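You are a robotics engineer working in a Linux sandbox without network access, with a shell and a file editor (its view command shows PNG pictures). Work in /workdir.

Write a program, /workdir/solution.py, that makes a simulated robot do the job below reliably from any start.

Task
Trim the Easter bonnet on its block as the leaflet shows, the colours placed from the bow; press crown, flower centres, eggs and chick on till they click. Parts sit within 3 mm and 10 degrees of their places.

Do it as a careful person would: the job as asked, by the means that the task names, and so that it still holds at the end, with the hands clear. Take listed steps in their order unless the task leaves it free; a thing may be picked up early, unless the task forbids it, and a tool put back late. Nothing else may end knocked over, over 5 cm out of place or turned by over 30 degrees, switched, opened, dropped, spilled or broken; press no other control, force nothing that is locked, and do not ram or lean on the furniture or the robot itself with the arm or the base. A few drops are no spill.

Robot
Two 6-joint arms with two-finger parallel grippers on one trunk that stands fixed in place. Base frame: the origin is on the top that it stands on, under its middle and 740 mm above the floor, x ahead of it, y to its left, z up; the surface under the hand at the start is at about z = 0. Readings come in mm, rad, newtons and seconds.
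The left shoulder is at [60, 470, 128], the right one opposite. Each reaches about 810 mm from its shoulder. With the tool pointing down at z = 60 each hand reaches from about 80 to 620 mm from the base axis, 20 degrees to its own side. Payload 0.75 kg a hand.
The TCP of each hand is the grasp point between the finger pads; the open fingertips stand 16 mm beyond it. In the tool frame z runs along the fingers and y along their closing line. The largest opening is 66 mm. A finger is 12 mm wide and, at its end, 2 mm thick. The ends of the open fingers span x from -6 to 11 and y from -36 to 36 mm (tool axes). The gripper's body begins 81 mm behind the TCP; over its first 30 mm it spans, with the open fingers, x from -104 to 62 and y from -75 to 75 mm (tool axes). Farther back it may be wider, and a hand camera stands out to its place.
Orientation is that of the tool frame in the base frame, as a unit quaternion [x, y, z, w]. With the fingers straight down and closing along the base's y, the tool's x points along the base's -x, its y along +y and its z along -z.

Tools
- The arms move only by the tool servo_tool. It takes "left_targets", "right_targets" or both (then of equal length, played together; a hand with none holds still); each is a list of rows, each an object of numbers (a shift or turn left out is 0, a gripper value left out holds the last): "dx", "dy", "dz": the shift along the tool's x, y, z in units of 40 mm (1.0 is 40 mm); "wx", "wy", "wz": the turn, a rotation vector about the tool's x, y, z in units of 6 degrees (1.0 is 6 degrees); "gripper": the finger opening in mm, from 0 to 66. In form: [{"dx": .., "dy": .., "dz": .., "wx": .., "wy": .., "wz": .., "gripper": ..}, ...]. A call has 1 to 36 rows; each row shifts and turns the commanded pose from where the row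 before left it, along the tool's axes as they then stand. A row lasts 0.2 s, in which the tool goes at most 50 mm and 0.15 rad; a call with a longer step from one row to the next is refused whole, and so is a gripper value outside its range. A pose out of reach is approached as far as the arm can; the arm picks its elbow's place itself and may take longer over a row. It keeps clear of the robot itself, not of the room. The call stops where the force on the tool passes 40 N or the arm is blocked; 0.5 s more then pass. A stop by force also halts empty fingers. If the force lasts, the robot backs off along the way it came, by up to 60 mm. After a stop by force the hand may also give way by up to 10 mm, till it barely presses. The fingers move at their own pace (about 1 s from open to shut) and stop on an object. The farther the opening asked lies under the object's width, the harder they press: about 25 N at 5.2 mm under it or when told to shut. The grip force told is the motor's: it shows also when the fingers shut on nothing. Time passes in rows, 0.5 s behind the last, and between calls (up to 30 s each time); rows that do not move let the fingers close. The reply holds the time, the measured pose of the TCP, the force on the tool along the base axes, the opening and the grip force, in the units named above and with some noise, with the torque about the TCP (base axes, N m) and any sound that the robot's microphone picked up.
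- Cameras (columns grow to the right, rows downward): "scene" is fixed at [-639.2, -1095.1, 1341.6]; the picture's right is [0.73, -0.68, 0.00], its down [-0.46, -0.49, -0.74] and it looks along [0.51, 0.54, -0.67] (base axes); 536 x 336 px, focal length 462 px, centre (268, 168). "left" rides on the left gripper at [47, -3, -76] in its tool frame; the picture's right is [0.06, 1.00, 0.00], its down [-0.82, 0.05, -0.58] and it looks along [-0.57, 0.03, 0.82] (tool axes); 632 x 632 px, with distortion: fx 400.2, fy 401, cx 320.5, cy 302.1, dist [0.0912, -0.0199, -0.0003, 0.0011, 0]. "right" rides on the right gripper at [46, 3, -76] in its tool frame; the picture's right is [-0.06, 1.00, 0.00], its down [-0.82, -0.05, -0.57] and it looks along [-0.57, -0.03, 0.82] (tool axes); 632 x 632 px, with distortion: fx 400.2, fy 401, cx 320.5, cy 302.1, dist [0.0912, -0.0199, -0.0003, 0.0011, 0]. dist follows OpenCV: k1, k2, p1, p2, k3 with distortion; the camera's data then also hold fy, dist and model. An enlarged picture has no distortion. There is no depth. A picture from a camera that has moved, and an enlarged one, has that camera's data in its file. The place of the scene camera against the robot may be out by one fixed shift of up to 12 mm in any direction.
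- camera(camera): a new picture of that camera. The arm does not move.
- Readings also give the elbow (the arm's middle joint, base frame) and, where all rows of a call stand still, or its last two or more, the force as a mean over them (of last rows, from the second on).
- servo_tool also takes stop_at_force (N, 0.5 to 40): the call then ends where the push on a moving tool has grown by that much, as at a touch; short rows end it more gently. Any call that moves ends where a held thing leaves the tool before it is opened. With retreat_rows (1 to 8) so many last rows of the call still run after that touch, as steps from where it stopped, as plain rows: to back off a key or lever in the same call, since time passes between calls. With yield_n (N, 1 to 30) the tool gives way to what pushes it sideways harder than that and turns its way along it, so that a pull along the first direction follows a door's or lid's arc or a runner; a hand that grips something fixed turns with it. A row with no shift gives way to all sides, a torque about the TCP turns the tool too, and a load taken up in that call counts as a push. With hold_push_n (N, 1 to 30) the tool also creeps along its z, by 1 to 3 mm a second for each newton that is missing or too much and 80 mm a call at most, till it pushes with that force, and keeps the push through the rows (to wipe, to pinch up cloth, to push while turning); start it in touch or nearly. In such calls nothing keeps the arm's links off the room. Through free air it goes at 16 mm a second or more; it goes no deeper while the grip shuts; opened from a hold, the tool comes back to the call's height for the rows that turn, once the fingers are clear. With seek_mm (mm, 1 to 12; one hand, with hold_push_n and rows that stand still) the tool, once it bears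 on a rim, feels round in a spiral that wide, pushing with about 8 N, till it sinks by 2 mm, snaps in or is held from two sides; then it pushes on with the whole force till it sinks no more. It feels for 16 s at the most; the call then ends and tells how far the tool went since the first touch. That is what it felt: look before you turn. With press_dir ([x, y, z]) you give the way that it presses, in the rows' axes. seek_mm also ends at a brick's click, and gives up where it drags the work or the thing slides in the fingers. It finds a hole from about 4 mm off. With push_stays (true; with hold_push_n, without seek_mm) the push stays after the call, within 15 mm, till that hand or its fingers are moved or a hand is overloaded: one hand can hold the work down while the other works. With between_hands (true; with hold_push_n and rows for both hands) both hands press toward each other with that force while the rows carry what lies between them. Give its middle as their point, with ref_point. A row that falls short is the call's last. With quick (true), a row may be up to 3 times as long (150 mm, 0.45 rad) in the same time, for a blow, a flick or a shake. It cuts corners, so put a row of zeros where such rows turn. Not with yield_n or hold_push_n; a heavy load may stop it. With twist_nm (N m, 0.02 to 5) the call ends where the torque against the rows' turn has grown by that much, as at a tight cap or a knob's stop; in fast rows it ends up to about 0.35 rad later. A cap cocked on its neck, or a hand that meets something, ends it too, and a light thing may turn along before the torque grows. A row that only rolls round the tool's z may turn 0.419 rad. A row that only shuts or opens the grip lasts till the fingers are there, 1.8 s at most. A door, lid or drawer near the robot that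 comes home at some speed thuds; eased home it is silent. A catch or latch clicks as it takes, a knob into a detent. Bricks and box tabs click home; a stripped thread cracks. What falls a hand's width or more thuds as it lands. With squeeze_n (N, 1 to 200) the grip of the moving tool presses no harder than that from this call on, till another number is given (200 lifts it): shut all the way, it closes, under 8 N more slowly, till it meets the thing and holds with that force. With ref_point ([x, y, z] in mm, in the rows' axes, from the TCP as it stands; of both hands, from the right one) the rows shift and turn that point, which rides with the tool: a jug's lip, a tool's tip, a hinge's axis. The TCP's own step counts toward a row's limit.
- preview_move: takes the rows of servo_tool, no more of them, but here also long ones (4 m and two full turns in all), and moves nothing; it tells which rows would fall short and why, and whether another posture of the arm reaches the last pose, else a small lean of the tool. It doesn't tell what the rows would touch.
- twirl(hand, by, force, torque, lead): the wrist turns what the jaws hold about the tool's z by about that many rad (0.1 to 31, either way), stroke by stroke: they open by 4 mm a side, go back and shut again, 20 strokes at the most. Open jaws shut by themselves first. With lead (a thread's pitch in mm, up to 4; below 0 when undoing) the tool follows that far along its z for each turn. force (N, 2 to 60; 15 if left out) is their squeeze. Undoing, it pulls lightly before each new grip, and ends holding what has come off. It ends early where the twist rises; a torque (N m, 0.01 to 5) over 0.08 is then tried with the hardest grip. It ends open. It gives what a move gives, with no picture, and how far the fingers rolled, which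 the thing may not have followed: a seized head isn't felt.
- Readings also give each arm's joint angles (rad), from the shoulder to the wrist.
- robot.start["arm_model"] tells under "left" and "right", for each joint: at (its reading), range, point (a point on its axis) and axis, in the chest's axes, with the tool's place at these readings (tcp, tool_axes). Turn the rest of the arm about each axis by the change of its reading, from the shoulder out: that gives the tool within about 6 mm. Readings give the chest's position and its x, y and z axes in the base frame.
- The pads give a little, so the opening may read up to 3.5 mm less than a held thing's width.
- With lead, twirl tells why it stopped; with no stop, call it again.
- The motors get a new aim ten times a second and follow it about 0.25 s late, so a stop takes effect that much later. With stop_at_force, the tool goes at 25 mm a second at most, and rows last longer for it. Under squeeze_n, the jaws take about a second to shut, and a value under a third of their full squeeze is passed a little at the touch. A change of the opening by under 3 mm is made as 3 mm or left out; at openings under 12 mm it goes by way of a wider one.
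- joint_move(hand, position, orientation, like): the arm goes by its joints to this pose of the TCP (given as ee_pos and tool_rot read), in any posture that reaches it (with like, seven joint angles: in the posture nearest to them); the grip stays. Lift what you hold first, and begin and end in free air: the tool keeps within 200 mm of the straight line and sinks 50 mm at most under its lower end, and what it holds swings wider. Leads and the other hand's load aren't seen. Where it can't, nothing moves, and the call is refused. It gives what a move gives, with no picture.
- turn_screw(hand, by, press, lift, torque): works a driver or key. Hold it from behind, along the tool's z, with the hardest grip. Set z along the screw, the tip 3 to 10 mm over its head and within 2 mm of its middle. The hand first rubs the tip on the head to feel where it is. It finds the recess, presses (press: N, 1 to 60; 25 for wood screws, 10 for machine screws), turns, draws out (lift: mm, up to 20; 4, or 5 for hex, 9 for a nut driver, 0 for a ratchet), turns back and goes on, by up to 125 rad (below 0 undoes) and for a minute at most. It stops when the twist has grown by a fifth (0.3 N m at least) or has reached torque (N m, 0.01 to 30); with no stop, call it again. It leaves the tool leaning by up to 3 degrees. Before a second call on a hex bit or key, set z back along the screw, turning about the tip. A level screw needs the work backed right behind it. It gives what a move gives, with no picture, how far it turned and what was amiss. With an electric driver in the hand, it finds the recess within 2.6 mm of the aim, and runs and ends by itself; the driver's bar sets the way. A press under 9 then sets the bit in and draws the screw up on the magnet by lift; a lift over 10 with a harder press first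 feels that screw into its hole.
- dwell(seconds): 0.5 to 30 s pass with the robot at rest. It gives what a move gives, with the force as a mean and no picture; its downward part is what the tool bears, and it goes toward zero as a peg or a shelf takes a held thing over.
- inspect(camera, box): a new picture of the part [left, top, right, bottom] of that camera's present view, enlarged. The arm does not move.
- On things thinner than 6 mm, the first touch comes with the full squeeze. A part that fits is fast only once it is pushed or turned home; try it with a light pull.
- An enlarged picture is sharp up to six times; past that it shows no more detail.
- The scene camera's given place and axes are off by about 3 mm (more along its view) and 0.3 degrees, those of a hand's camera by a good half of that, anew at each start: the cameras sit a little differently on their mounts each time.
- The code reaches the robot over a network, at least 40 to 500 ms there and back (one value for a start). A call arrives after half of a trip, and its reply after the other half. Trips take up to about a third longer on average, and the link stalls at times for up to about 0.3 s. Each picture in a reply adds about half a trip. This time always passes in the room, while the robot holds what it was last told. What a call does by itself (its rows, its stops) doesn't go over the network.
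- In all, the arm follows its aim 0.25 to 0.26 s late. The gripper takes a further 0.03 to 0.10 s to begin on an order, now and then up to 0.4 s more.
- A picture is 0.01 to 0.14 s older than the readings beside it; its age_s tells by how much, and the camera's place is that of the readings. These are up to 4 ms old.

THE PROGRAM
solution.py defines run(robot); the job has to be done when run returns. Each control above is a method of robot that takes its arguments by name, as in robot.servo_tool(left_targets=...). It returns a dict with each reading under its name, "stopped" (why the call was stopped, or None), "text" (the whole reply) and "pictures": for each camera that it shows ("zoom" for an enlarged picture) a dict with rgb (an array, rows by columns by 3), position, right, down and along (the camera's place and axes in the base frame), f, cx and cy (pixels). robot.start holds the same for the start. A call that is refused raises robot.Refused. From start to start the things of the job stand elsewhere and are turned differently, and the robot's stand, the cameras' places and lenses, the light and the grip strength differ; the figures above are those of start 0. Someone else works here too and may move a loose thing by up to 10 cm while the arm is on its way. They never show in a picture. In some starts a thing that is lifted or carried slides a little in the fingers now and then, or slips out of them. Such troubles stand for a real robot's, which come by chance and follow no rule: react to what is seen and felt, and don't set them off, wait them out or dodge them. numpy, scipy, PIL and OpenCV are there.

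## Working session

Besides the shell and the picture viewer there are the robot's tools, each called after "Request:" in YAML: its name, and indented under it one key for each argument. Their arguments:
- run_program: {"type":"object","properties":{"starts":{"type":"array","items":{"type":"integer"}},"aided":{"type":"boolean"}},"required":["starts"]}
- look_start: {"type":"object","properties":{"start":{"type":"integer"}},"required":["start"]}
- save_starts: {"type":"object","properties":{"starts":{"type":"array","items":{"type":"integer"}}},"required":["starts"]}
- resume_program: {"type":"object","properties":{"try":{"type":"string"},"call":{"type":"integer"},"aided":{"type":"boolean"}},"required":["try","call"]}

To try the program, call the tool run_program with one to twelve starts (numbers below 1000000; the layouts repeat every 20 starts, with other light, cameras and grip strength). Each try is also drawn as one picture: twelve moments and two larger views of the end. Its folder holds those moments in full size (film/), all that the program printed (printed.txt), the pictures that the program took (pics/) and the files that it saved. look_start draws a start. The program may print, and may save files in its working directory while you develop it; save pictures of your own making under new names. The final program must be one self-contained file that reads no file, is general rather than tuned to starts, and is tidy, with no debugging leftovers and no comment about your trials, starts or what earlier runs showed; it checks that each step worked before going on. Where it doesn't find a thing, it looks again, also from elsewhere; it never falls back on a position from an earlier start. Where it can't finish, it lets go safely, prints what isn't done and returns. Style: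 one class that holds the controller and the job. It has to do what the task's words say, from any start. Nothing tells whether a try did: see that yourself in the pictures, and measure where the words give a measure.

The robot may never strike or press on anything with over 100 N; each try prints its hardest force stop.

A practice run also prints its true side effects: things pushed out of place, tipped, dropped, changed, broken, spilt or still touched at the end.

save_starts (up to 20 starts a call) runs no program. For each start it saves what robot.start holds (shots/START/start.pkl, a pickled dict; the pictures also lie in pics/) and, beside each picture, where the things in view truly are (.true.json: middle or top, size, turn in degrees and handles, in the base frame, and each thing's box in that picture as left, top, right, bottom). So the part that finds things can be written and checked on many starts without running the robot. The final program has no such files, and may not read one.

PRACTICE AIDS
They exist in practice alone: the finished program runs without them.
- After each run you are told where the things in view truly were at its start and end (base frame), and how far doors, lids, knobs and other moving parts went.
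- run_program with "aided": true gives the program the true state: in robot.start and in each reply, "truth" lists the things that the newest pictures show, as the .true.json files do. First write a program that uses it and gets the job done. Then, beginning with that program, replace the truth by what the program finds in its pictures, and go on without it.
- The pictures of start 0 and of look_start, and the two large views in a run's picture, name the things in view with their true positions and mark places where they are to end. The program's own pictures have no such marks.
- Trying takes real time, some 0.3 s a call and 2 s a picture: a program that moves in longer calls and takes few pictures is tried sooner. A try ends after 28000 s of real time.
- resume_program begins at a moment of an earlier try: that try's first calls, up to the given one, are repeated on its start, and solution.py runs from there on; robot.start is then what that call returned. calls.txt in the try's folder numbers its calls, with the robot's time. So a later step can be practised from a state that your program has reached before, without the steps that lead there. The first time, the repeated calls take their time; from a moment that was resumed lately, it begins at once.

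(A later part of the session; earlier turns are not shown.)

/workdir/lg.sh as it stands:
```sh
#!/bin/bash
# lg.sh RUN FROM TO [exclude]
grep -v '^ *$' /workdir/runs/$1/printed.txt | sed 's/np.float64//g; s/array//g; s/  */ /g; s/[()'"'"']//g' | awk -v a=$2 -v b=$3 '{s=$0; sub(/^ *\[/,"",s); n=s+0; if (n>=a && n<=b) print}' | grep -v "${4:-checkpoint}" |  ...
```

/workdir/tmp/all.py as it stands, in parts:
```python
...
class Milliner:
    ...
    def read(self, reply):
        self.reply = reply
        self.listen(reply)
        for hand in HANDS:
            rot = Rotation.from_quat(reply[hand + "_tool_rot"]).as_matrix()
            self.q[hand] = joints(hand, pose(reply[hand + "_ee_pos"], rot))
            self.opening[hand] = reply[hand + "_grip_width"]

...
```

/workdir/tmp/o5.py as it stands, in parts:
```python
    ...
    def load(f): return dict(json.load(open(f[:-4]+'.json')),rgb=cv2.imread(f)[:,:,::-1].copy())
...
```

```bash
cd /workdir; cat > tmp/sum.py <<'EOF'
import sys,glob,re,pickle,numpy as np
from types import SimpleNamespace
for run in sorted(glob.glob(f'/workdir/runs/{sys.argv[1]}_start*')):
    s=open(run+'/printed.txt').read()
    c=lambda w:len(re.findall(w,s))
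    print(run.split('/')[-1],'snap',c('heard: snap'),'pop',c('heard: pop'),'thud',c('thud'),'notdown',c('not down'),'nudge',c(r'\] nudge'),'mishap',c('MISHAP'),'jam',c('JAMMED'),'gripped',c('gripped'),'entered',c('entered'),'sweeps',c(r'\] sweep'),'press',c(r'\] press'),'drift',c('DRIFT'),'notdone',c('Not done'))
    ns=sorted(int(f.split('_')[-1][:-4]) for f in glob.glob(run+'/v_*.pkl'))
    T={}
    for n in ns[-4:]:
        d=pickle.load(open(f'{run}/v_{n}.pkl','rb'))
        for t in d['truth'] or []:
            T[t['name'],tuple(np.round(np.array(t['centre'][:2])/25))]=t
    b=[t for t in T.values() if 'brim' in t['name']]
    if not b: continue
    b=b[-1];out=[]
    for t in T.values():
        o=np.subtract(t['centre'],b['centre']);a=(np.degrees(np.arctan2(o[1],o[0]))-b['yaw'])%360;r=np.hypot(*o[:2])
        if 'egg' in t['name'] or 'centre' in t['name']: out.append(f"{t['name'].split()[0][:3]}@{a:.0f}/{r:.0f} z{t['centre'][2]:.0f} t{t['tilt']}")
        elif 'large' in t['name'] or 'small' in t['name'] or 'leaf' in t['name']:
            e=(t['yaw']-b['yaw']-(30 if 'large' in t['name'] else 0)+30)%60-30
            if abs(e)>4 or t['tilt']>2: out.append(f"{t['name']} twist {e:.0f} t{t['tilt']}")
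        elif 'chick' in t['name']: out.append(f"chick z{t['centre'][2]:.0f} yaw{(t['yaw']-b['yaw']+180)%360-180:.0f} t{t['tilt']}")
    print('    ',' | '.join(out))
EOF
python tmp/sum.py 069; grep -h MISHAP runs/069_start*/printed.txt | cut -c1-250
```

```text
069_start1 snap 8 pop 0 thud 0 notdown 2 nudge 0 mishap 3 jam 0 gripped 38 entered 22 sweeps 3 press 44 drift 0 notdone 0
     chick z103 yaw-5 t0 | flo@350/66 z65 t0
069_start22 snap 8 pop 0 thud 0 notdown 1 nudge 0 mishap 0 jam 0 gripped 32 entered 21 sweeps 0 press 57 drift 0 notdone 0
     chick z103 yaw-5 t0 | flo@110/66 z65 t0
069_start25 snap 8 pop 0 thud 0 notdown 0 nudge 0 mishap 0 jam 0 gripped 34 entered 23 sweeps 3 press 37 drift 0 notdone 0
     small pink flower twist 6 t0 | chick z103 yaw0 t0 | flo@350/66 z65 t0
069_start29 snap 8 pop 0 thud 0 notdown 0 nudge 0 mishap 0 jam 0 gripped 41 entered 26 sweeps 1 press 52 drift 0 notdone 0
     large purple flower twist 15 t0 | small pink flower twist 5 t0 | chick z103 yaw4 t0 | flo@350/66 z65 t0
069_start31 snap 8 pop 0 thud 0 notdown 0 nudge 0 mishap 0 jam 0 gripped 36 entered 21 sweeps 1 press 39 drift 0 notdone 0
     chick z103 yaw0 t0 | flo@230/65 z65 t0
069_start34 snap 8 pop 0 thud 0 notdown 0 nudge 0 mishap 0 jam 0 gripped 31 entered 22 sweeps 0 press 43 drift 0 notdone 0
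     chick z103 yaw-3 t0 | flo@110/66 z65 t0
069_start36 snap 8 pop 0 thud 0 notdown 0 nudge 0 mishap 1 jam 0 gripped 34 entered 22 sweeps 1 press 54 drift 1 notdone 0
     chick z103 yaw-1 t0 | flo@350/66 z65 t0
069_start37 snap 8 pop 0 thud 0 notdown 0 nudge 0 mishap 1 jam 0 gripped 35 entered 21 sweeps 1 press 39 drift 0 notdone 0
     chick z103 yaw1 t0 | flo@230/66 z65 t0
069_start38 snap 9 pop 1 thud 0 notdown 1 nudge 0 mishap 0 jam 0 gripped 35 entered 24 sweeps 1 press 48 drift 0 notdone 0
     chick z103 yaw-3 t0 | flo@350/66 z65 t0
069_start39 snap 8 pop 0 thud 0 notdown 0 nudge 0 mishap 4 jam 0 gripped 37 entered 26 sweeps 1 press 55 drift 2 notdone 0
     chick z103 yaw1 t0 | flo@230/65 z65 t0 | blu@291/66 z60 t0 | flo@350/66 z65 t0 | flo@109/66 z65 t0
069_start4 snap 8 pop 0 thud 0 notdown 0 nudge 0 mishap 0 jam 0 gripped 35 entered 22 sweeps 1 press 42 drift 0 notdone 0
     chick z104 yaw0 t0 | flo@230/66 z65 t0 | blu@290/66 z60 t0 | ora@50/66 z60 t0
069_start43 snap 8 pop 0 thud 0 notdown 3 nudge 0 mishap 0 jam 0 gripped 37 entered 21 sweeps 0 press 43 drift 2 notdone 0
     large pink flower twist 5 t0 | chick z103 yaw1 t0 | flo@231/66 z65 t0
[271 570s r] MISHAP stopped in row 8 (right hand): the held thing left the tool; the commanded pose is now the measured one ('leaf', 'green') [ 348.57 -168.02  110.  ] @ play:1202 < follow:1220 < travel:1335 < slip_on:1911 < deliver:2026 < advance:20
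[316 675s r] MISHAP stopped in row 36 (right hand): the held thing left the tool; the commanded pose is now the measured one ('leaf', 'green') [ 356.02 -155.45  125.27] @ play:1202 < follow:1220 < travel:1335 < slip_on:1911 < deliver:2026 < advance:2
[554 1109s r] MISHAP stopped in row 11 (right hand): the held thing left the tool; the commanded pose is now the measured one ('small', 'pink') [ 347.23 -171.43   96.63] @ play:1202 < follow:1220 < travel:1335 < slip_on:1911 < deliver:2026 < advance:
[256 577s l] MISHAP stopped in row 6 (left hand): the held thing left the tool; the commanded pose is now the measured one ('leaf', 'green') [277.82 279.17 107.38] @ play:1202 < follow:1220 < rise:1278 < slip_on:1930 < deliver:2026 < advance:2039 < a
[258 575s l] MISHAP stopped in row 25 (left hand): the held thing left the tool; the commanded pose is now the measured one ('leaf', 'green') [273.7  321.36 123.35] @ play:1202 < follow:1220 < travel:1335 < slip_on:1911 < deliver:2026 < advance:2039 
[170 420s l] MISHAP stopped in row 8 (left hand): the held thing left the tool; the commanded pose is now the measured one ('leaf', 'green') [187.1  -66.35  58.02] @ play:1202 < follow:1220 < rise:1278 < pick:1819 < fetch:2011 < advance:2043 < attemp
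[851 2010s r] MISHAP the way is out of reach ('centre', 'gold') [399.09 -33.25 106.35] @ follow:1210 < glide:1224 < settle:1264 < slip_on:1920 < deliver:2026 < advance:2039 < attempt:2074
[877 2070s r] MISHAP the way is out of reach ('centre', 'gold') [398.85 -34.63 106.97] @ follow:1210 < glide:1224 < settle:1264 < slip_on:1920 < deliver:2026 < advance:2039 < attempt:2074
[904 2143s r] MISHAP the way is out of reach ('centre', 'gold') [399.01 -33.91 105.63] @ follow:1210 < glide:1224 < settle:1264 < slip_on:1920 < deliver:2026 < advance:2039 < attempt:2074
```

View /workdir/runs/069_start39/film.png

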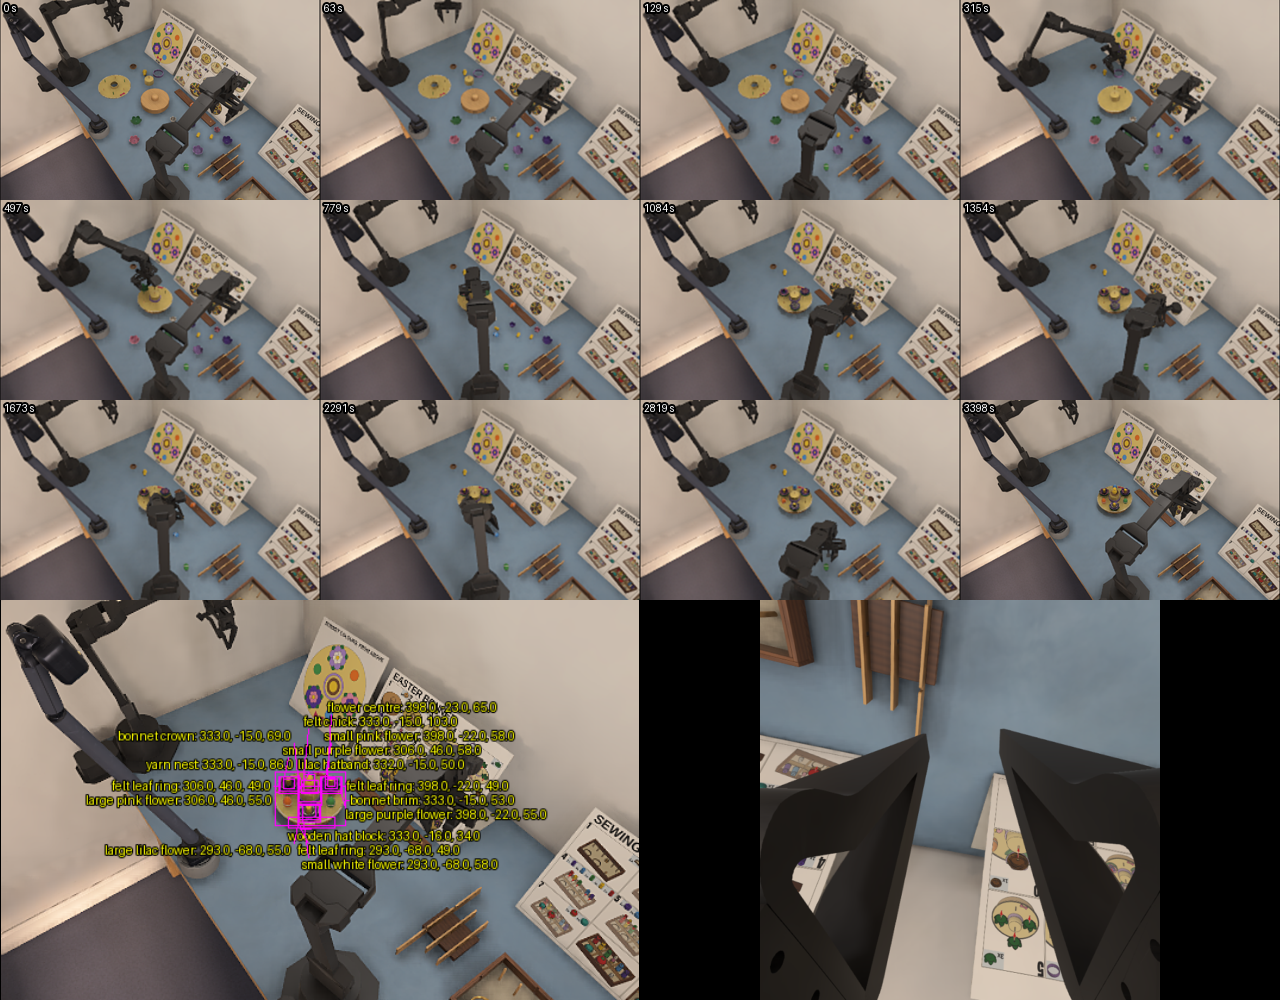

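```bash
cd /workdir; cat > tmp/tw.py <<'EOF'
import sys,glob,pickle,numpy as np
run=f'/workdir/runs/{sys.argv[1]}';last=None
for n in sorted(int(f.split('_')[-1][:-4]) for f in glob.glob(run+'/v_*.pkl')):
    T=pickle.load(open(f'{run}/v_{n}.pkl','rb'))['truth'] or []
    b=[t for t in T if 'brim' in t['name']]
    if not b or b[0]['centre'][2]<50: continue
    b=b[0];out={}
    for t in T:
        o=np.subtract(t['centre'],b['centre']);a=(np.degrees(np.arctan2(o[1],o[0]))-b['yaw']+90)%360;r=np.hypot(*o[:2])
        if any(k in t['name'] for k in('large','small','leaf')) and abs(r-66)<4 and 47<t['centre'][2]<61:
            out[round(a/20)*20,t['name'].split()[0][:3]]=round((t['yaw']-b['yaw']-(30 if 'large' in t['name'] else 0)+30)%60-30)
    last=last or {}
    if any(k not in last or abs(last[k]-v)>1 for k,v in out.items()): print(n,b['yaw'],{k:v for k,v in sorted(out.items()) if k not in last or abs(last[k]-v)>1});last.update(out)
EOF
python tmp/tw.py 069_start29; grep -n "DONE" runs/069_start29/printed.txt | cut -c1-80
```

```text
188 165.0 {(80, 'fel'): 0}
219 165.0 {(200, 'fel'): 0}
253 164.0 {(320, 'fel'): 1}
286 165.0 {(80, 'lar'): 0}
321 165.0 {(200, 'lar'): 0}
353 165.0 {(320, 'lar'): 2}
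385 165.0 {(80, 'sma'): 0}
437 165.0 {(200, 'sma'): 0}
476 165.0 {(320, 'sma'): 1}
849 -175.0 {(320, 'lar'): 19, (320, 'sma'): 14}
851 167.0 {(200, 'fel'): -1}
882 167.0 {(320, 'lar'): 15, (320, 'sma'): 5}
37:[85 216s l] DONE (('brim', 'straw'), None)
58:[120 270s l] DONE (('crown', 'straw'), None)
80:[153 327s l] DONE (('band', 'lilac'), None)
101:[188 385s l] DONE (('leaf', 'green'), 80)
122:[219 441s r] DONE (('leaf', 'green'), 200)
143:[253 507s l] DONE (('leaf', 'green'), 320)
165:[286 571s r] DONE (('large', 'pink'), 80)
187:[321 628s r] DONE (('large', 'lilac'), 200)
209:[353 677s r] DONE (('large', 'purple'), 320)
231:[385 729s r] DONE (('small', 'purple'), 80)
260:[437 832s r] DONE (('small', 'white'), 200)
283:[476 904s r] DONE (('small', 'pink'), 320)
330:[543 1083s l] DONE (('centre', 'gold'), 80)
373:[610 1255s r] DONE (('centre', 'gold'), 200)
435:[710 1456s l] DONE (('centre', 'gold'), 320)
615:[1017 2152s l] DONE (('egg', 'blue'), 20)
669:[1111 2354s r] DONE (('egg', 'orange'), 140)
724:[1211 2560s l] DONE (('egg', 'lime'), 260)
745:[1243 2615s l] DONE (('nest', 'brown'), None)
874:[1484 3084s l] DONE (('chick', 'gold'), None)
```

```bash
cd /workdir; W=190 ./lg.sh 069_start29 710 1020 'settled|checkpoint|route|refit'
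```

```text
[710 1456s l] DONE centre, gold, 320
[710 1456s l] checkpoint 
[715 1474s r] inspect egg, blue 0.72 0.91 0.65 [ 400.54 -346.4 10.48] 97 -1.74
[715 1474s r] in_place egg [ 83.38 -417.74 -30.76 91.01 33.67 2.87]
[715 1474s r] plan [ inf inf 23.73 23.71 24.39]
[715 1474s r] move egg, blue, 20 egg, blue 23.71 right False 0.0 100.0 [ 400.54 -346.4 10.48] 97.45
[718 1492s r] refit egg 0.75 0.92 [ 0.42 -0.25 -0.21 0.58 0.2 0.04] 0.99 98
[721 1498s r] settled 1 [-0.52 0.1 -0.37]
[722 1498s r] refit egg 0.76 0.93 [-0.15 0.19 -0.53 0.41 0.14 -0.22] 0.99 98
[725 1502s r] refit egg 0.72 0.93 [-0.09 -0.25 0.9 0.05 -0.06 0.08] 0.96 99
[727 1507s r] gripped egg -0.41 18.3 3.2 [ 1.18 -0.33 -0.23]
[729 1510s r] hold 0.69 0.94 [-1.07 0.53 1.3 0.05 -0.92 -1.74] 19.5
[729 1510s r] plan [ inf inf 23.07 23.04 23.66]
[731 1518s r] hold 0.8 0.95 [-0.27 0.04 0.45 -0.15 0.43 -0.29] 19.5
[733 1521s r] settled 0 [-1.23 -0.75 -4.08]
[734 1522s r] put -2.09 [ 1.33 1.29 -2.04 0.83 -1.06 0.1 ]
[742 1540s r] inspect egg, blue 0.75 0.9 0.68 [ 369.99 -178.81 9.55] 98 -2.67
[742 1540s r] in_place egg [ 50.33 -251.45 -31.52 82.41 52.28 -0.89]
[742 1540s r] plan [ inf 16.17]
[742 1540s r] move egg, blue, 20 egg, blue 16.17 right False 46.0 0.0 [ 369.99 -178.81 9.55] 98.04
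[744 1549s r] refit egg 0.56 0.93 [-1.08 1.14 -0.54 0.43 0.28 -0.11] 0.99 99
[747 1555s r] settled 1 [-0.21 -0.2 -0.35]
[748 1555s r] refit egg 0.59 0.94 [-0.25 0.27 -0.27 0.1 0.15 -0.35] 0.99 99
[751 1559s r] refit egg 0.69 0.93 [ 0.33 -0.46 1.85 -0.63 -0.44 -0.05] 0.99 98
[753 1564s r] gripped egg 0.42 18.9 5.1 [1.39 0.3 0.62]
[755 1566s r] hold 0.85 0.94 [-0.95 -0.04 0.35 0.09 -0.42 -0.51] 19.5
[755 1566s r] plan [ inf 13.15]
[758 1584s r] hold 0.81 0.95 [ 0.02 -0.02 -0.05 0.09 -0.2 0.11] 19.5
[760 1587s r] settled 0 [-0.73 -0.31 -0.66]
[761 1588s r] put -1.11 [ 0.96 -0.08 -1.06 0.77 -0.2 0.13]
[764 1594s r] in_place egg [-139.77 -221.23 -43.44 0.1 -0.05 -2.59]
[764 1594s r] move egg, blue, 20 egg, blue 3.66 left True 12.0 0.11 [ 171. -134.3 17. ] 0.0
[768 1610s l] refit egg 0.81 0.88 [-0.41 1.27 -3.08 0.36 0.27 0.52] 0.99 0
[770 1613s l] settled 0 [-0.49 0.21 0.23]
[771 1613s l] refit egg 0.67 0.9 [ 0.24 0.1 -0.55 0.19 0.26 -1.06] 0.99 1
[777 1621s l] refit egg 0.72 0.92 [ 0.08 -0. 1.42 0.55 -0.46 -0.11] 0.99 1
[779 1626s l] gripped egg 0.48 18.7 2.8 [ 0.19 -0.45 1.29]
[781 1628s l] hold 0.93 0.94 [ 1.15 0.03 0.16 0.18 -3.51 -0.85] 19.5
[783 1636s l] hold 0.76 0.92 [ 1.2 0.03 -1.3 0.05 1.02 -1.28] 19.7
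[783 1636s l] bonnet 0.93 43.0 [-0.41 -0.58 0.33 0.04 -0.04 0.66] 40.88
[786 1640s l] hold 0.76 0.93 [-0.18 0.02 -0.14 0.11 -0.79 -1.38] 19.5
[786 1640s l] bonnet 0.97 94.0 [0.41 0.07 0.17 0.11 0.02 0.16] 41.06
[788 1644s l] settled 0 [ 0.1 -0.1 -1.37]
[791 1647s l] searched
[791 1647s l] hold 0.63 0.93 [ -6.48 -0.35 -2.07 1.2 -25.47 -0.52] 19.9
[791 1647s l] entered [ 4.82 4.16 0.59 17.04 -18.81 1.84] [1.1, -0.9, 2.6]
[792 1651s l] plan [ inf 12.02]
[794 1660s l] hold 0.89 0.95 [ 0.11 0.38 0.58 -0.11 1.86 -0.16] 20.6
[796 1663s l] settled 0 [-0.46 0.85 -3.32]
[797 1665s l] put -0.8 [ 0.2 -0.51 -0.67 -0.62 0.17 -0.12]
[800 1670s l] in_place egg [-170.37 -41.42 -44.11 -0.05 -0.01 -3.97]
[800 1670s l] move egg, blue, 20 egg, blue 1.97 left True 0.0 0.05 [139.46 44.85 17. ] 0.0
[802 1677s l] refit egg 0.22 0.73 [ 0.32 9.18 -0.21 -0.25 -0.36 0.2 ] 0.93 0
[807 1689s l] inspect egg, blue 0.84 0.93 0.76 [145.76 63.41 9.66] 98 -2.56
[807 1689s l] in_place egg [-169.45 -38.83 -32.2 -90.26 36.09 4.73]
[807 1689s l] plan [ inf 14.68]
[807 1689s l] move egg, blue, 20 egg, blue 14.68 left False 46.0 0.0 [145.76 63.41 9.66] 97.64
[810 1706s l] refit egg 0.85 0.93 [ 0.3 0.15 0.7 -0.17 0.08 -0.11] 0.99 98
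[814 1715s l] settled 2 [-0.37 0.09 -0.41]
[815 1715s l] refit egg 0.8 0.93 [ 0.06 0.15 0.7 -0.06 0.06 0.13] 0.99 98
[818 1719s l] refit egg 0.88 0.94 [0.01 0.07 0.27 0.36 0.11 0.18] 0.97 98
[820 1724s l] gripped egg 0.08 18.7 4.2 [-1.57 0.54 -0.13]
[822 1726s l] hold 0.84 0.94 [ 0.43 -0.07 1.22 -0.03 -0.06 -0.45] 19.5
[822 1726s l] plan [ inf 10.6]
[825 1744s l] hold 0.89 0.95 [-0.11 0.09 0.35 -0.16 -0.11 -0.04] 19.5
[827 1747s l] settled 0 [-0.16 -0.21 -2.49]
[829 1750s l] put -0.4 [ 0.45 0.35 -0.37 -0.4 -0.32 0.12]
[832 1755s l] in_place egg [ 25.41 124.3 -44.11 -0.05 -0.01 -3.88]
[832 1755s l] move egg, blue, 20 egg, blue 1.35 left True 0.0 0.05 [335.24 210.58 17. ] 0.0
[835 1768s l] refit egg 0.55 0.85 [-0.43 -0.22 -1. -0.27 -0.46 -0.55] 0.99 1
[838 1773s l] settled 1 [-0.21 0.02 -1.41]
[839 1773s l] refit egg 0.57 0.88 [-0.37 -0.96 -1.61 -0.52 -0.19 -0.42] 0.99 1
[842 1778s l] refit egg 0.53 0.94 [-0.97 -0.62 -0.49 -0.82 0.52 0.18] 0.86 2
[845 1785s l] gripped egg -0.25 19.7 4.7 [-0.4 1.46 0.34]
[847 1787s l] hold 0.8 0.94 [-1.15 0.35 -0.5 -0.32 -0.06 -0.73] 19.7
[849 1792s l] searched
[849 1792s l] hold 0.81 0.92 [12.95 -1.15 -5.33 4.07 40.61 -2.07] 19.9
[849 1792s l] bonnet 0.0 0.0 [ 0.27 -0.25 -1.01 -0.02 0. -1.17] 40.04
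[849 1792s l] plan [ inf 9.45]
[851 1804s l] searched
[851 1804s l] hold 0.52 0.93 [ -2.6 -0.21 -15.66 -0.14 67.57 2.06] 20.4
[851 1804s l] plan [inf inf]
[854 1819s l] hold 0.51 0.9 [-0.11 0.1 -0.48 -0.66 1.71 0.57] 20.4
[856 1822s l] settled 0 [-0.5 0.91 -4.13]
[858 1825s l] put -1.14 [ 0.1 -0.51 -1.3 -0.56 -0.7 0.28]
[866 1841s l] inspect egg, blue 0.59 0.86 0.49 [426.88 180.22 15.2 ] 15 -2.91
[866 1841s l] in_place egg [120.39 96.88 -45.32 10.12 -11.17 -2.14]
[866 1841s l] move egg, blue, 20 egg, blue 1.55 left True 12.08 0.05 [426.88 180.22 15.2 ] 15.17
[868 1846s l] refit egg 0.67 0.9 [-0.33 -0.73 1.52 -0.18 0.19 -0.22] 0.99 15
[872 1854s l] settled 2 [-0.02 0.4 -0.67]
[873 1854s l] refit egg 0.52 0.9 [ 0.33 0.12 -0.08 0.02 0.14 -0.63] 0.99 15
[876 1860s l] refit egg 0.69 0.94 [ 1.06 1.15 0.03 0.35 -0.22 0.18] 0.83 15
[878 1864s l] gripped egg -0.07 22.3 2.1 [-0.86 -0.34 -0.07]
[880 1866s l] searched
[880 1866s l] hold 0.61 0.95 [-0.39 -0.28 3.02 0.21 6.23 -0.89] 22.3
[880 1866s l] route 265 260
[882 1872s l] hold 0.74 0.93 [ 1.52 -0.03 0.22 1.25 -0.31 -1.4 ] 22.3
[882 1872s l] bonnet 0.2 10.0 [-6.14 1.42 -0.75 0.13 -0.11 0.36] 40.3
[885 1876s l] searched
[885 1876s l] hold 0.77 0.95 [-6.83 0.12 -1.95 -0.41 -2.09 1.64] 22.1
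[885 1876s l] bonnet 0.19 14.0 [ 2.29 3.05 -0.74 -0.02 -0.12 -4.21] 40.32
[885 1876s l] route 278 272
[887 1883s l] searched
[887 1883s l] hold 0.45 0.94 [-2.79 1.48 2.92 0.36 2.33 -1.83] 22.3
[889 1886s l] settled 0 [-0.71 -0.03 -4.47]
[890 1888s l] put -0.49 [ 1.33 -0.12 -0.33 -0.47 -0.84 0.15]
[896 1904s l] review 0.81 163.0 [-15.2 63.71 -0.64 -0.05 -0.04 -5.44]
[896 1904s l] bonnet 0.91 134.0 [-0.06 0.31 0.13 -0.15 0.05 10.69] 40.55
[896 1904s l] in_place egg [141.02 28.08 -43.37 0.16 -0.01 -2.5 ]
[896 1904s l] move egg, blue, 20 egg, blue 1.4 left True 0.0 0.16 [429.63 177.19 17. ] 0.0
[898 1910s l] refit egg 0.27 0.89 [ 4.55 2.83 -0.55 -0.23 -0.2 -0.26] 0.99 0
[903 1923s l] inspect egg, blue 0.81 0.9 0.72 [438.88 177.02 10.36] 97 -1.86
[903 1923s l] in_place egg [133.92 32.05 -30.85 29.3 92.37 4.78]
[903 1923s l] plan [ inf inf 23.51 21.85 22.01]
[903 1923s l] move egg, blue, 20 egg, blue 21.85 left False 0.0 100.0 [438.88 177.02 10.36] 97.32
[905 1933s l] refit egg 0.68 0.88 [-0.59 0.37 1.48 -0.03 -0.04 -0.04] 0.99 97
[909 1941s l] settled 2 [ 0.24 -0.62 0.67]
[910 1941s l] refit egg 0.39 0.87 [-0.5 0.13 0.01 -0.09 0.11 -0.11] 0.99 97
[914 1946s l] refit egg 0.38 0.95 [-1.43 0.35 -0.44 0.07 0.54 -0.7 ] 0.48 98
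[916 1950s l] gripped egg -0.93 22.7 0.9 [-0.51 1.05 -0.93]
[918 1952s l] searched
[918 1952s l] hold 0.67 0.95 [-5.87 -0.28 -2.09 0.74 34.15 -2.45] 22.7
[918 1952s l] plan [ inf inf 26.41 22.21 48.44]
[920 1965s l] hold 0.71 0.96 [ 0.01 -0.05 0.46 -0.07 -0.71 0.21] 22.7
[922 1968s l] settled 0 [-0.73 -0.01 -2.04]
[923 1970s l] put -1.2 [ 1.14 -0.37 -1.22 -0.34 -0.4 0.16]
[930 1987s l] inspect egg, blue 0.82 0.91 0.74 [368.64 270.91 10.74] 98 -1.47
[930 1987s l] in_place egg [ 65.27 113.67 -30.39 -43.99 86.47 2.59]
[930 1987s l] plan [ inf 13.63]
[930 1987s l] move egg, blue, 20 egg, blue 13.63 left False 46.0 0.0 [368.64 270.91 10.74] 97.59
[932 2000s l] refit egg 0.8 0.92 [-0.13 -0.51 1.21 -0.16 0.29 1.03] 0.99 98
[935 2006s l] settled 1 [ 0.55 -0.31 -0.7 ]
[936 2006s l] refit egg 0.8 0.92 [ 0.09 0.18 0.54 -0. 0.03 -0.12] 0.99 98
[939 2010s l] refit egg 0.87 0.94 [ 0.26 0.1 0.19 0.32 -0.18 0.16] 0.98 98
[940 2012s l] gripped egg 0.47 22.1 1.3 [-0.99 0.6 0.66]
[942 2014s l] hold 0.84 0.93 [ 0.53 0.02 1.25 -0.11 0.05 0.13] 22.1
[942 2014s l] plan [ inf 10.52]
[945 2032s l] hold 0.76 0.94 [-0.1 0.06 0.12 -0.27 -0.25 -0.06] 22.1
[947 2035s l] settled 0 [-0.44 -0.25 -3.24]
[949 2037s l] put -0.02 [ 1.11 0.53 0.01 -0.43 -0.43 0.21]
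[952 2042s l] in_place egg [182.39 136.37 -43.37 0.16 0. 6.15]
[952 2042s l] move egg, blue, 20 egg, blue 1.41 left True 0.0 0.16 [471. 285.48 17. ] 0.0
[952 2042s l] route 878 844
[955 2054s l] refit egg 0.51 0.82 [-0.31 -0.46 -0.08 -0.54 0.17 -0.21] 0.99 1
[958 2059s l] settled 1 [ 0.3 -0.48 -0.73]
[959 2059s l] refit egg 0.56 0.85 [-0.06 0.41 -0.74 -0.56 -0.6 -0.57] 0.99 1
[962 2064s l] refit egg 0.66 0.95 [-0.3 -2.65 -1.6 -1.2 0.71 -0.78] 0.73 2
[964 2069s l] gripped egg -0.23 22.7 1.0 [-0.22 0.1 -0.14]
[966 2071s l] hold 0.81 0.94 [-0.52 0.24 -0.19 -0.33 0.23 0.64] 22.7
[968 2077s l] hold 0.76 0.95 [-0.04 0.07 -0.28 -0.07 -0.56 0.15] 22.7
[968 2077s l] bonnet 0.94 60.0 [-0.3 0.98 -0.15 0.01 -0.03 -0.03] 40.4
[971 2081s l] hold 0.72 0.95 [ 0.15 -0.02 -0.03 0.05 0.58 0.1 ] 22.7
[971 2081s l] bonnet 0.87 146.0 [-0.23 0.13 0.16 -0.1 -0.02 0.02] 40.56
[975 2089s l] settled 2 [0.08 0.26 0.15]
[978 2092s l] hold 0.67 0.92 [ 1.56 0.03 -0.99 1.45 3.7 -0.89] 18.3
[978 2092s l] entered [-0. 0.78 -0.6 3.05 0.04 0.97] [0.8, -2.6, 3.7]
[980 2096s l] lowered -4.08 [-0.51 -0.07 -4.08 3.01 -0.11 0.84] [-2.1, 0.5, 2.8]
[982 2098s l] press [0. 0. 0.] [-0.6, 1.3, 4.3]
[983 2099s l] press [ 0.1 -0. -0.1] [0.4, -1.5, 8.7]
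[984 2099s l] press [ 0.4 -0.09 -0.31] [0.7, -1.7, 7.7]
[985 2100s l] press [ 0.3 -0.1 -0.61] [-1.1, -0.4, 10.7]
[986 2101s l] press [ 0.49 -0.31 -1. ] [2.6, -4.3, 14.1]
[987 2102s l] press [ 0.49 -0.31 -1.3 ] [-1.2, -1.7, 13.3]
[988 2102s l] press [ 0.39 -0.31 -1.6 ] [0.5, -1.6, 14.4]
[989 2103s l] press [ 0.29 -0.31 -1.81] [0.7, -2.4, 15.9]
[990 2104s l] press [ 0.29 -0.32 -2. ] [2.6, -3.5, 17.2]
[991 2105s l] press [ 0.29 -0.11 -2.11] [0.8, -2.8, 18.9]
[992 2106s l] press [ 0.29 -0.21 -2.41] [1.7, -2.6, 19.7]
[993 2106s l] press [ 0.19 -0.22 -2.61] [0.1, -1.8, 21.0]
[994 2107s l] press [ 0.19 -0.31 -3.02] [1.5, -4.0, 20.6]
[1002 2125s l] inspect egg, blue 0.76 0.88 0.66 [285.84 148.95 59.89] 3 42.56
[1002 2125s l] in_place egg [-3.15 -1.09 -0.37 0.72 3.11 -5.13]
[1004 2134s l] refit egg 0.86 0.87 [ 0.59 -0.06 -0.28 -0.04 -1.07 0.8 ] 0.99 2
[1008 2142s l] settled 1 [ 0.32 0.08 -1.61]
[1011 2145s l] press [ 0.2 -0.21 -0.19] [2.0, -2.7, 11.5]
[1012 2146s l] press [-0.1 0.49 -0.19] [-1.9, 2.4, 12.6]
[1013 2147s l] press [ 0.2 0.3 -0.3] [0.2, -0.4, 15.4]
[1014 2147s l] press [ 0. 0.39 -0.29] [0.2, 0.1, 15.1]
 [1015] TEXT [heard: snap] [heard]
[1015 2148s l] press [-0.1 0.49 -1.2 ] [0.5, -0.2, 18.0]
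[1017 2152s l] DONE egg, blue, 20
[1017 2152s l] checkpoint 
```

```bash
cd /workdir; W=170 ./lg.sh 069_start39 815 960 'checkpoint|refit'; echo; grep -n -B32 -A12 "heard: pop" runs/069_start38/printed.txt | sed "s/[(),']//g;s/  */ /g" | cut -c1-150
```

```text
[818 1938s r] settled 2 [ 0.47 -0.09 0.44]
[819 1938s r] refit centre 0.91 0.96 [-0.03 0.23 -0.18 0.33 -0.06 -0.45] 0.99 0
[823 1943s r] refit centre 0.96 0.96 [ 0.08 -0.19 -0.09 0.13 -0.12 -0.13] 0.99 0
[824 1945s r] gripped centre 0.03 14.8 33.3 [-0.18 1.19 -0.01]
[826 1947s r] hold 0.93 0.97 [-0.13 0.49 0.07 -0.09 0.14 0.41] 14.8
[829 1958s r] hold 0.95 0.96 [ 0.07 -0.07 0.29 -0. 0.45 -0.76] 14.8
[829 1958s r] bonnet 0.96 70.0 [-0.38 0.11 0.42 -0.17 -0.07 -0.98] 40.61
[832 1962s r] hold 0.88 0.94 [ 0.09 -0.01 -0.09 -0.03 0.06 -0.38] 14.8
[832 1962s r] bonnet 0.95 129.0 [ 0.12 0.43 -0.14 -0.27 0.08 -0.36] 40.47
[832 1962s r] below small, pink 1.0
[840 1982s r] settled 6 [-0.04 0.14 1.91]
[844 1986s r] searched
[844 1986s r] hold 0.59 0.96 [ -2.41 -0.11 -3.75 0.81 -14.11 1.03] 14.8
[844 1986s r] entered [ 1.37 0.19 3.47 8.33 -12.15 -0.34] [5.0, 4.6, 2.2]
[848 2005s r] hold 0.7 0.99 [ 2.64 0.21 0.08 -0.57 7.53 0.75] 14.8
[848 2005s r] bonnet 0.93 50.0 [ 0.67 -0.36 -0.42 0.53 0.11 -0.46] 40.05
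[851 2010s r] hold 0.77 0.93 [ 0.66 0.01 0.33 -0.19 2.85 0.03] 14.8
[851 2010s r] bonnet 0.96 149.0 [ 0.04 -0.09 0.15 -0.06 -0.17 -0.01] 40.2
[851 2010s r] below small, pink 1.0
[851 2010s r] MISHAP the way is out of reach centre, gold [399.09 -33.25 106.35] @ follow:1210 < glide:1224 < settle:1264 < slip_on:1920 < deliver:2026 < advance:2039 < a
[854 2016s r] hold 0.89 0.95 [-0.27 0.01 0.93 -0.04 1. -0.08] 14.8
[857 2028s r] hold 0.91 0.97 [-0.28 -0.06 1.18 -0.03 1.28 -0.48] 14.8
[857 2028s r] bonnet 0.82 14.0 [-0.5 0.19 -0.09 -0.03 0.04 -0.08] 40.12
[860 2032s r] hold 0.86 0.95 [-0.14 -0.01 0.73 -0.01 1.23 -0.12] 14.8
[860 2032s r] bonnet 0.92 45.0 [-0.01 0.03 0.01 0. 0.01 -0.09] 40.13
[860 2032s r] below small, pink 1.0
[866 2047s r] settled 4 [ 0.07 -0.22 -0.05]
[870 2051s r] searched
[870 2051s r] hold 0.65 0.95 [ -0.98 0.29 -4.5 -0.36 -11.49 0.61] 14.8
[870 2051s r] entered [-0.06 -0.02 4.7 12.25 -2.01 -0.37] [3.6, 2.3, 2.6]
[871 2054s r] route 732 701
[874 2065s r] hold 0.75 0.99 [ 1.68 -0.02 0.82 -0.03 6.22 -0.37] 14.8
[874 2065s r] bonnet 0.93 40.0 [-0.13 -0.28 0.1 -0.01 0.1 0.15] 40.22
[877 2070s r] hold 0.86 0.93 [-0.09 -0.14 1.21 0.29 2.15 -0.01] 14.8
[877 2070s r] bonnet 0.97 146.0 [ 0.3 0.19 0.23 -0.01 -0.14 0.03] 40.45
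[877 2070s r] below small, pink 1.0
[877 2070s r] MISHAP the way is out of reach centre, gold [398.85 -34.63 106.97] @ follow:1210 < glide:1224 < settle:1264 < slip_on:1920 < deliver:2026 < advance:2039 < a
[880 2076s r] hold 0.89 0.95 [-0.31 -0.06 1.08 -0.05 0.99 0.13] 14.8
[884 2096s r] hold 0.93 0.96 [-0.47 -0.12 1.78 0.11 1.96 -0.62] 14.8
[884 2096s r] bonnet 0.97 84.0 [-0.39 -0.31 0.01 0.16 -0.04 -0.07] 40.47
[887 2100s r] searched
[887 2100s r] hold 0.74 0.93 [-0. 0.03 0.21 -0.31 0.29 -0.78] 14.8
[887 2100s r] bonnet 0.98 179.0 [ 0.36 0.17 -0.54 -0.25 0.1 -0.21] 39.93
[887 2100s r] below small, pink 1.0
[892 2113s r] settled 3 [ 0.2 -0.05 -0.1 ]
[895 2116s r] searched
[895 2116s r] hold 0.57 0.97 [ -1.86 -0.17 -3.56 0.6 -12.39 -0.39] 14.8
[895 2116s r] entered [ 1.05 -0.1 4.08 -2.6 -11.83 1.04] [5.6, 7.0, 1.9]
[896 2119s r] route 1252 1204
[900 2138s r] hold 0.72 0.99 [ 2.21 0.21 -0.17 -0.39 6.11 -0.01] 14.8
[900 2138s r] bonnet 0.96 81.0 [-0.33 -0.42 0.21 0.19 0.03 -1.02] 40.14
[901 2140s r] DRIFT [-1.96 1.56 -5.84]
[904 2143s r] hold 0.77 0.93 [ 0.46 0.03 0.64 -0.2 2.8 0.33] 14.8
[904 2143s r] bonnet 0.98 207.0 [ 0.17 -0.06 0.15 -0.06 -0.06 0.04] 40.29
[904 2143s r] below small, pink 1.0
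[904 2143s r] MISHAP the way is out of reach centre, gold [399.01 -33.91 105.63] @ follow:1210 < glide:1224 < settle:1264 < slip_on:1920 < deliver:2026 < advance:2039 < a
[907 2149s r] hold 0.84 0.95 [-0.21 0.03 0.37 -0.1 -0.14 -0.02] 14.8
[909 2157s r] hold 0.71 1.0 [-0.11 -0.11 0.77 0.36 1.15 0.08] 14.8
[909 2157s r] bonnet 0.88 36.0 [-0.44 0.32 0.09 0.17 0.08 -0.01] 40.38
[912 2161s r] hold 0.87 0.96 [-0.3 0.05 1.52 -0.3 2.3 -0. ] 14.8
[912 2161s r] bonnet 0.91 73.0 [ 0.03 -0.05 -0.05 -0.05 -0.13 -0.06] 40.33
[912 2161s r] below small, pink 1.0
[916 2171s r] settled 2 [0.18 0.41 1.4 ]
[919 2174s r] searched
[919 2174s r] hold 0.54 0.92 [-0.14 0.03 0.25 -0.25 0.04 -0.04] 14.8
[919 2174s r] entered [-0.24 -1.02 0.11 -0.28 -0.15 0.02] [7.4, 7.0, 1.7]
[921 2176s r] lowered 0.0 [ 0.79 0.58 0. 0.2 -0.45 0.22] [8.5, 8.0, 4.6]
[923 2178s r] press [-0.02 -0.01 -0.13] [7.1, 7.6, 7.1]
[924 2180s r] press [-0.02 -0.11 -0.13] [7.2, 7.6, 7.7]
[925 2180s r] press [-0.22 -0.21 -0.23] [-0.1, 1.4, 6.3]
[926 2181s r] press [-0.42 -0.51 -0.23] [-3.1, -2.7, 5.2]
[927 2182s r] press [-0.52 -0.92 -0.43] [-4.8, -5.2, 7.7]
[928 2183s r] press [-0.42 -0.82 -0.53] [4.8, 5.3, 15.0]
[929 2184s r] press [-0.43 -0.82 -0.63] [-0.1, 0.7, 12.8]
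 [930] TEXT [heard: snap] [heard]
[930 2185s r] press [ 0.07 -0.63 -1.43] [-0.7, -1.2, 14.1]
[935 2194s r] DONE centre, gold, 320
[935 2194s r] checkpoint 
[939 2207s r] inspect egg, blue 0.77 0.88 0.67 [ 293.94 -258.05 10.82] 98 -1.4
[939 2207s r] in_place egg [ -79.02 -300.7 -30.52 -92.46 -30.16 1.65]
[939 2207s r] plan [ inf 18.07]
[939 2207s r] move egg, blue, 20 egg, blue 18.07 right False 51.0 0.0 [ 293.94 -258.05 10.82] 97.85
[941 2218s r] refit egg 0.52 0.89 [ 0.27 0.41 -0.41 0.92 0.34 -0.94] 0.89 97
[944 2225s r] settled 1 [ 0.03 0.25 -0.03]
[945 2225s r] refit egg 0.41 0.9 [ 0.71 -2.02 -0.89 0.18 -0.11 0.71] 0.96 97
[950 2241s r] inspect egg, blue 0.8 0.87 0.69 [ 294.09 -257.68 10.89] 98 -1.33
[950 2241s r] in_place egg [ -78.74 -300.27 -30.4 -92.68 -30.01 2.52]
[950 2241s r] plan [ inf 23.1]
[950 2241s r] move egg, blue, 20 egg, blue 23.1 right False 51.0 0.0 [ 294.09 -257.68 10.89] 98.0
[953 2255s r] refit egg 0.32 0.86 [ 0.57 -1.14 -0.18 -0.47 -0.17 0.28] 0.9 98
[958 2271s r] inspect egg, blue 0.78 0.87 0.68 [ 294.27 -258.13 10.67] 98 -1.53
[958 2271s r] in_place egg [ -78.56 -300.71 -30.56 -91.84 -33.03 -0.17]
[958 2271s r] plan [ inf 28.07]
[958 2271s r] move egg, blue, 20 egg, blue 28.07 right False 56.0 0.0 [ 294.27 -258.13 10.67] 98.21

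510-[880 2030s l] settled 5 [-0.96 0.23 0.04]
511-[881 2030s l] refit egg 0.72 0.89 [-0.16 -0.01 -0.28 -0.2 0.06 0.15] 0.99 1
512-[884 2036s l] refit egg 0.75 0.94 [ 0.85 -0.12 0.8 -0.39 -1. 0.3 ] 0.99 2
513-[885 2040s l] gripped egg 0.51 21.0 1.8 [-0.91 1.71 0.96]
514-[887 2042s l] hold 0.77 0.94 [ 0.13 0.2 0.4 -0.75 0.34 0.74] 21.3
515-[889 2048s l] hold 0.81 0.95 [-0.03 0.19 0.21 -0.55 0.25 -0.71] 21.3
516-[889 2048s l] bonnet 0.92 56.0 [-1.16 -0.05 0.17 -0.08 0. -0.19] 40.46
517-[892 2052s l] hold 0.79 0.95 [-0.02 0.11 -0.02 -0.47 -0.16 -0.75] 21.3
518-[892 2052s l] bonnet 0.98 161.0 [-0.04 -0.06 -0.18 -0.06 -0.01 -0.05] 40.28
519-[898 2066s l] settled 4 [ 0.48 0.34 -0.26]
520-[900 2069s l] searched
521-[900 2069s l] hold 0.83 0.94 [ 0.78 0.01 -5.54 -1. -8.06 -1.62] 21.1
522-[900 2069s l] entered [-1.61 0.07 4.68 -1.57 -7.89 2.25] [-0.6 0.3 2.5]
523-[903 2078s l] searched
524-[903 2078s l] hold 0.51 0.91 [-0.14 0.05 -0.41 -0.17 -1.42 2.47] 21.1
525-[903 2078s l] bonnet 0.92 37.0 [ 1.14 -0.36 0.69 0.01 0.12 -0.11] 40.97
526-[906 2083s l] hold 0.62 0.93 [-0.44 0.1 0.13 -0.06 -0.94 -1.3 ] 21.1
527-[906 2083s l] bonnet 0.95 76.0 [-0.82 0.78 -1.09 -0.13 -0.31 0.03] 39.88
528-[911 2095s l] settled 3 [-0.46 0.03 -0.51]
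529-[913 2097s l] hold 0.77 0.92 [-0.05 -0.04 -0.44 0.02 -0.98 0.23] 21.1
530-[913 2097s l] entered [ 0.27 -0.03 0.27 -1.77 -0.19 -0.15] [1.2 -0.3 2.7]
531-[914 2099s l] lowered -0.72 [ 0.36 -0.01 -0.72 -1.78 -0.19 -0.16] [1.0 0.3 3.3]
532-[916 2101s l] press [0. 0. 0.] [1.3 -0.9 8.7]
533-[917 2102s l] press [-0. 0. -0.1] [1.4 -0.8 9.6]
534-[918 2103s l] press [ 0. 0.1 -0.2] [1.7 -2.0 13.5]
535-[919 2104s l] press [-0. 0. -0.2] [1.0 -2.4 14.2]
536-[920 2105s l] press [ 0. 0.01 -0.2 ] [1.0 -0.1 14.8]
537-[921 2106s l] press [ 0. 0.01 -0.3 ] [1.0 -1.1 16.8]
538-[922 2106s l] press [ 0. 0.01 -0.4 ] [0.8 0.1 18.4]
539-[923 2107s l] press [ 0. 0. -0.39] [-1.9 1.4 21.1]
540- [924] TEXT [heard: snap] [heard]
541-[924 2108s l] press [ 0.1 -0.1 -0.79] [0.3 0.1 20.9]
542: [925] TEXT [heard: pop] [heard]
543-[932 2128s l] inspect egg blue 0.83 0.88 0.72 [255.3 217.29 69.45] 30 51.47
544-[932 2128s l] in_place egg [-2.64 1.66 12.04 -0.67 29.8 -1.83]
545-[932 2128s l] move egg blue 20 egg blue 2.27 left True 23.72 0.32 [255.3 217.29 69.45] 29.69
546-[936 2146s l] refit egg 0.64 0.85 [-0.33 -0.46 -0.21 -0.49 -0.12 0.7 ] 0.75 30
547-[939 2152s l] settled 1 [ 0.15 -0.62 -0.7 ]
548-[940 2152s l] refit egg 0.77 0.86 [-0.05 0.05 -0.19 -0.17 0. 0.66] 0.74 30
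549-[943 2158s l] refit egg 0.83 0.97 [-1.58 -0.12 0.22 -0.06 1.35 -0.81] 0.32 31
550-[944 2161s l] gripped egg 0.44 19.5 3.1 [-1.63 0.6 1.7 ]
551-[946 2164s l] hold 0.78 0.96 [-1.01 -0.58 0.88 0.03 6.99 0.21] 20.5
552-[948 2168s l] searched
553-[948 2168s l] hold 0.73 0.92 [ 6.41 1.1 -1.42 -2.46 17.91 2.97] 20.6
554-[948 2168s l] bonnet 0.97 90.0 [-0.29 -1.2 1.03 0.2 0.21 -5.01] 40.91
```

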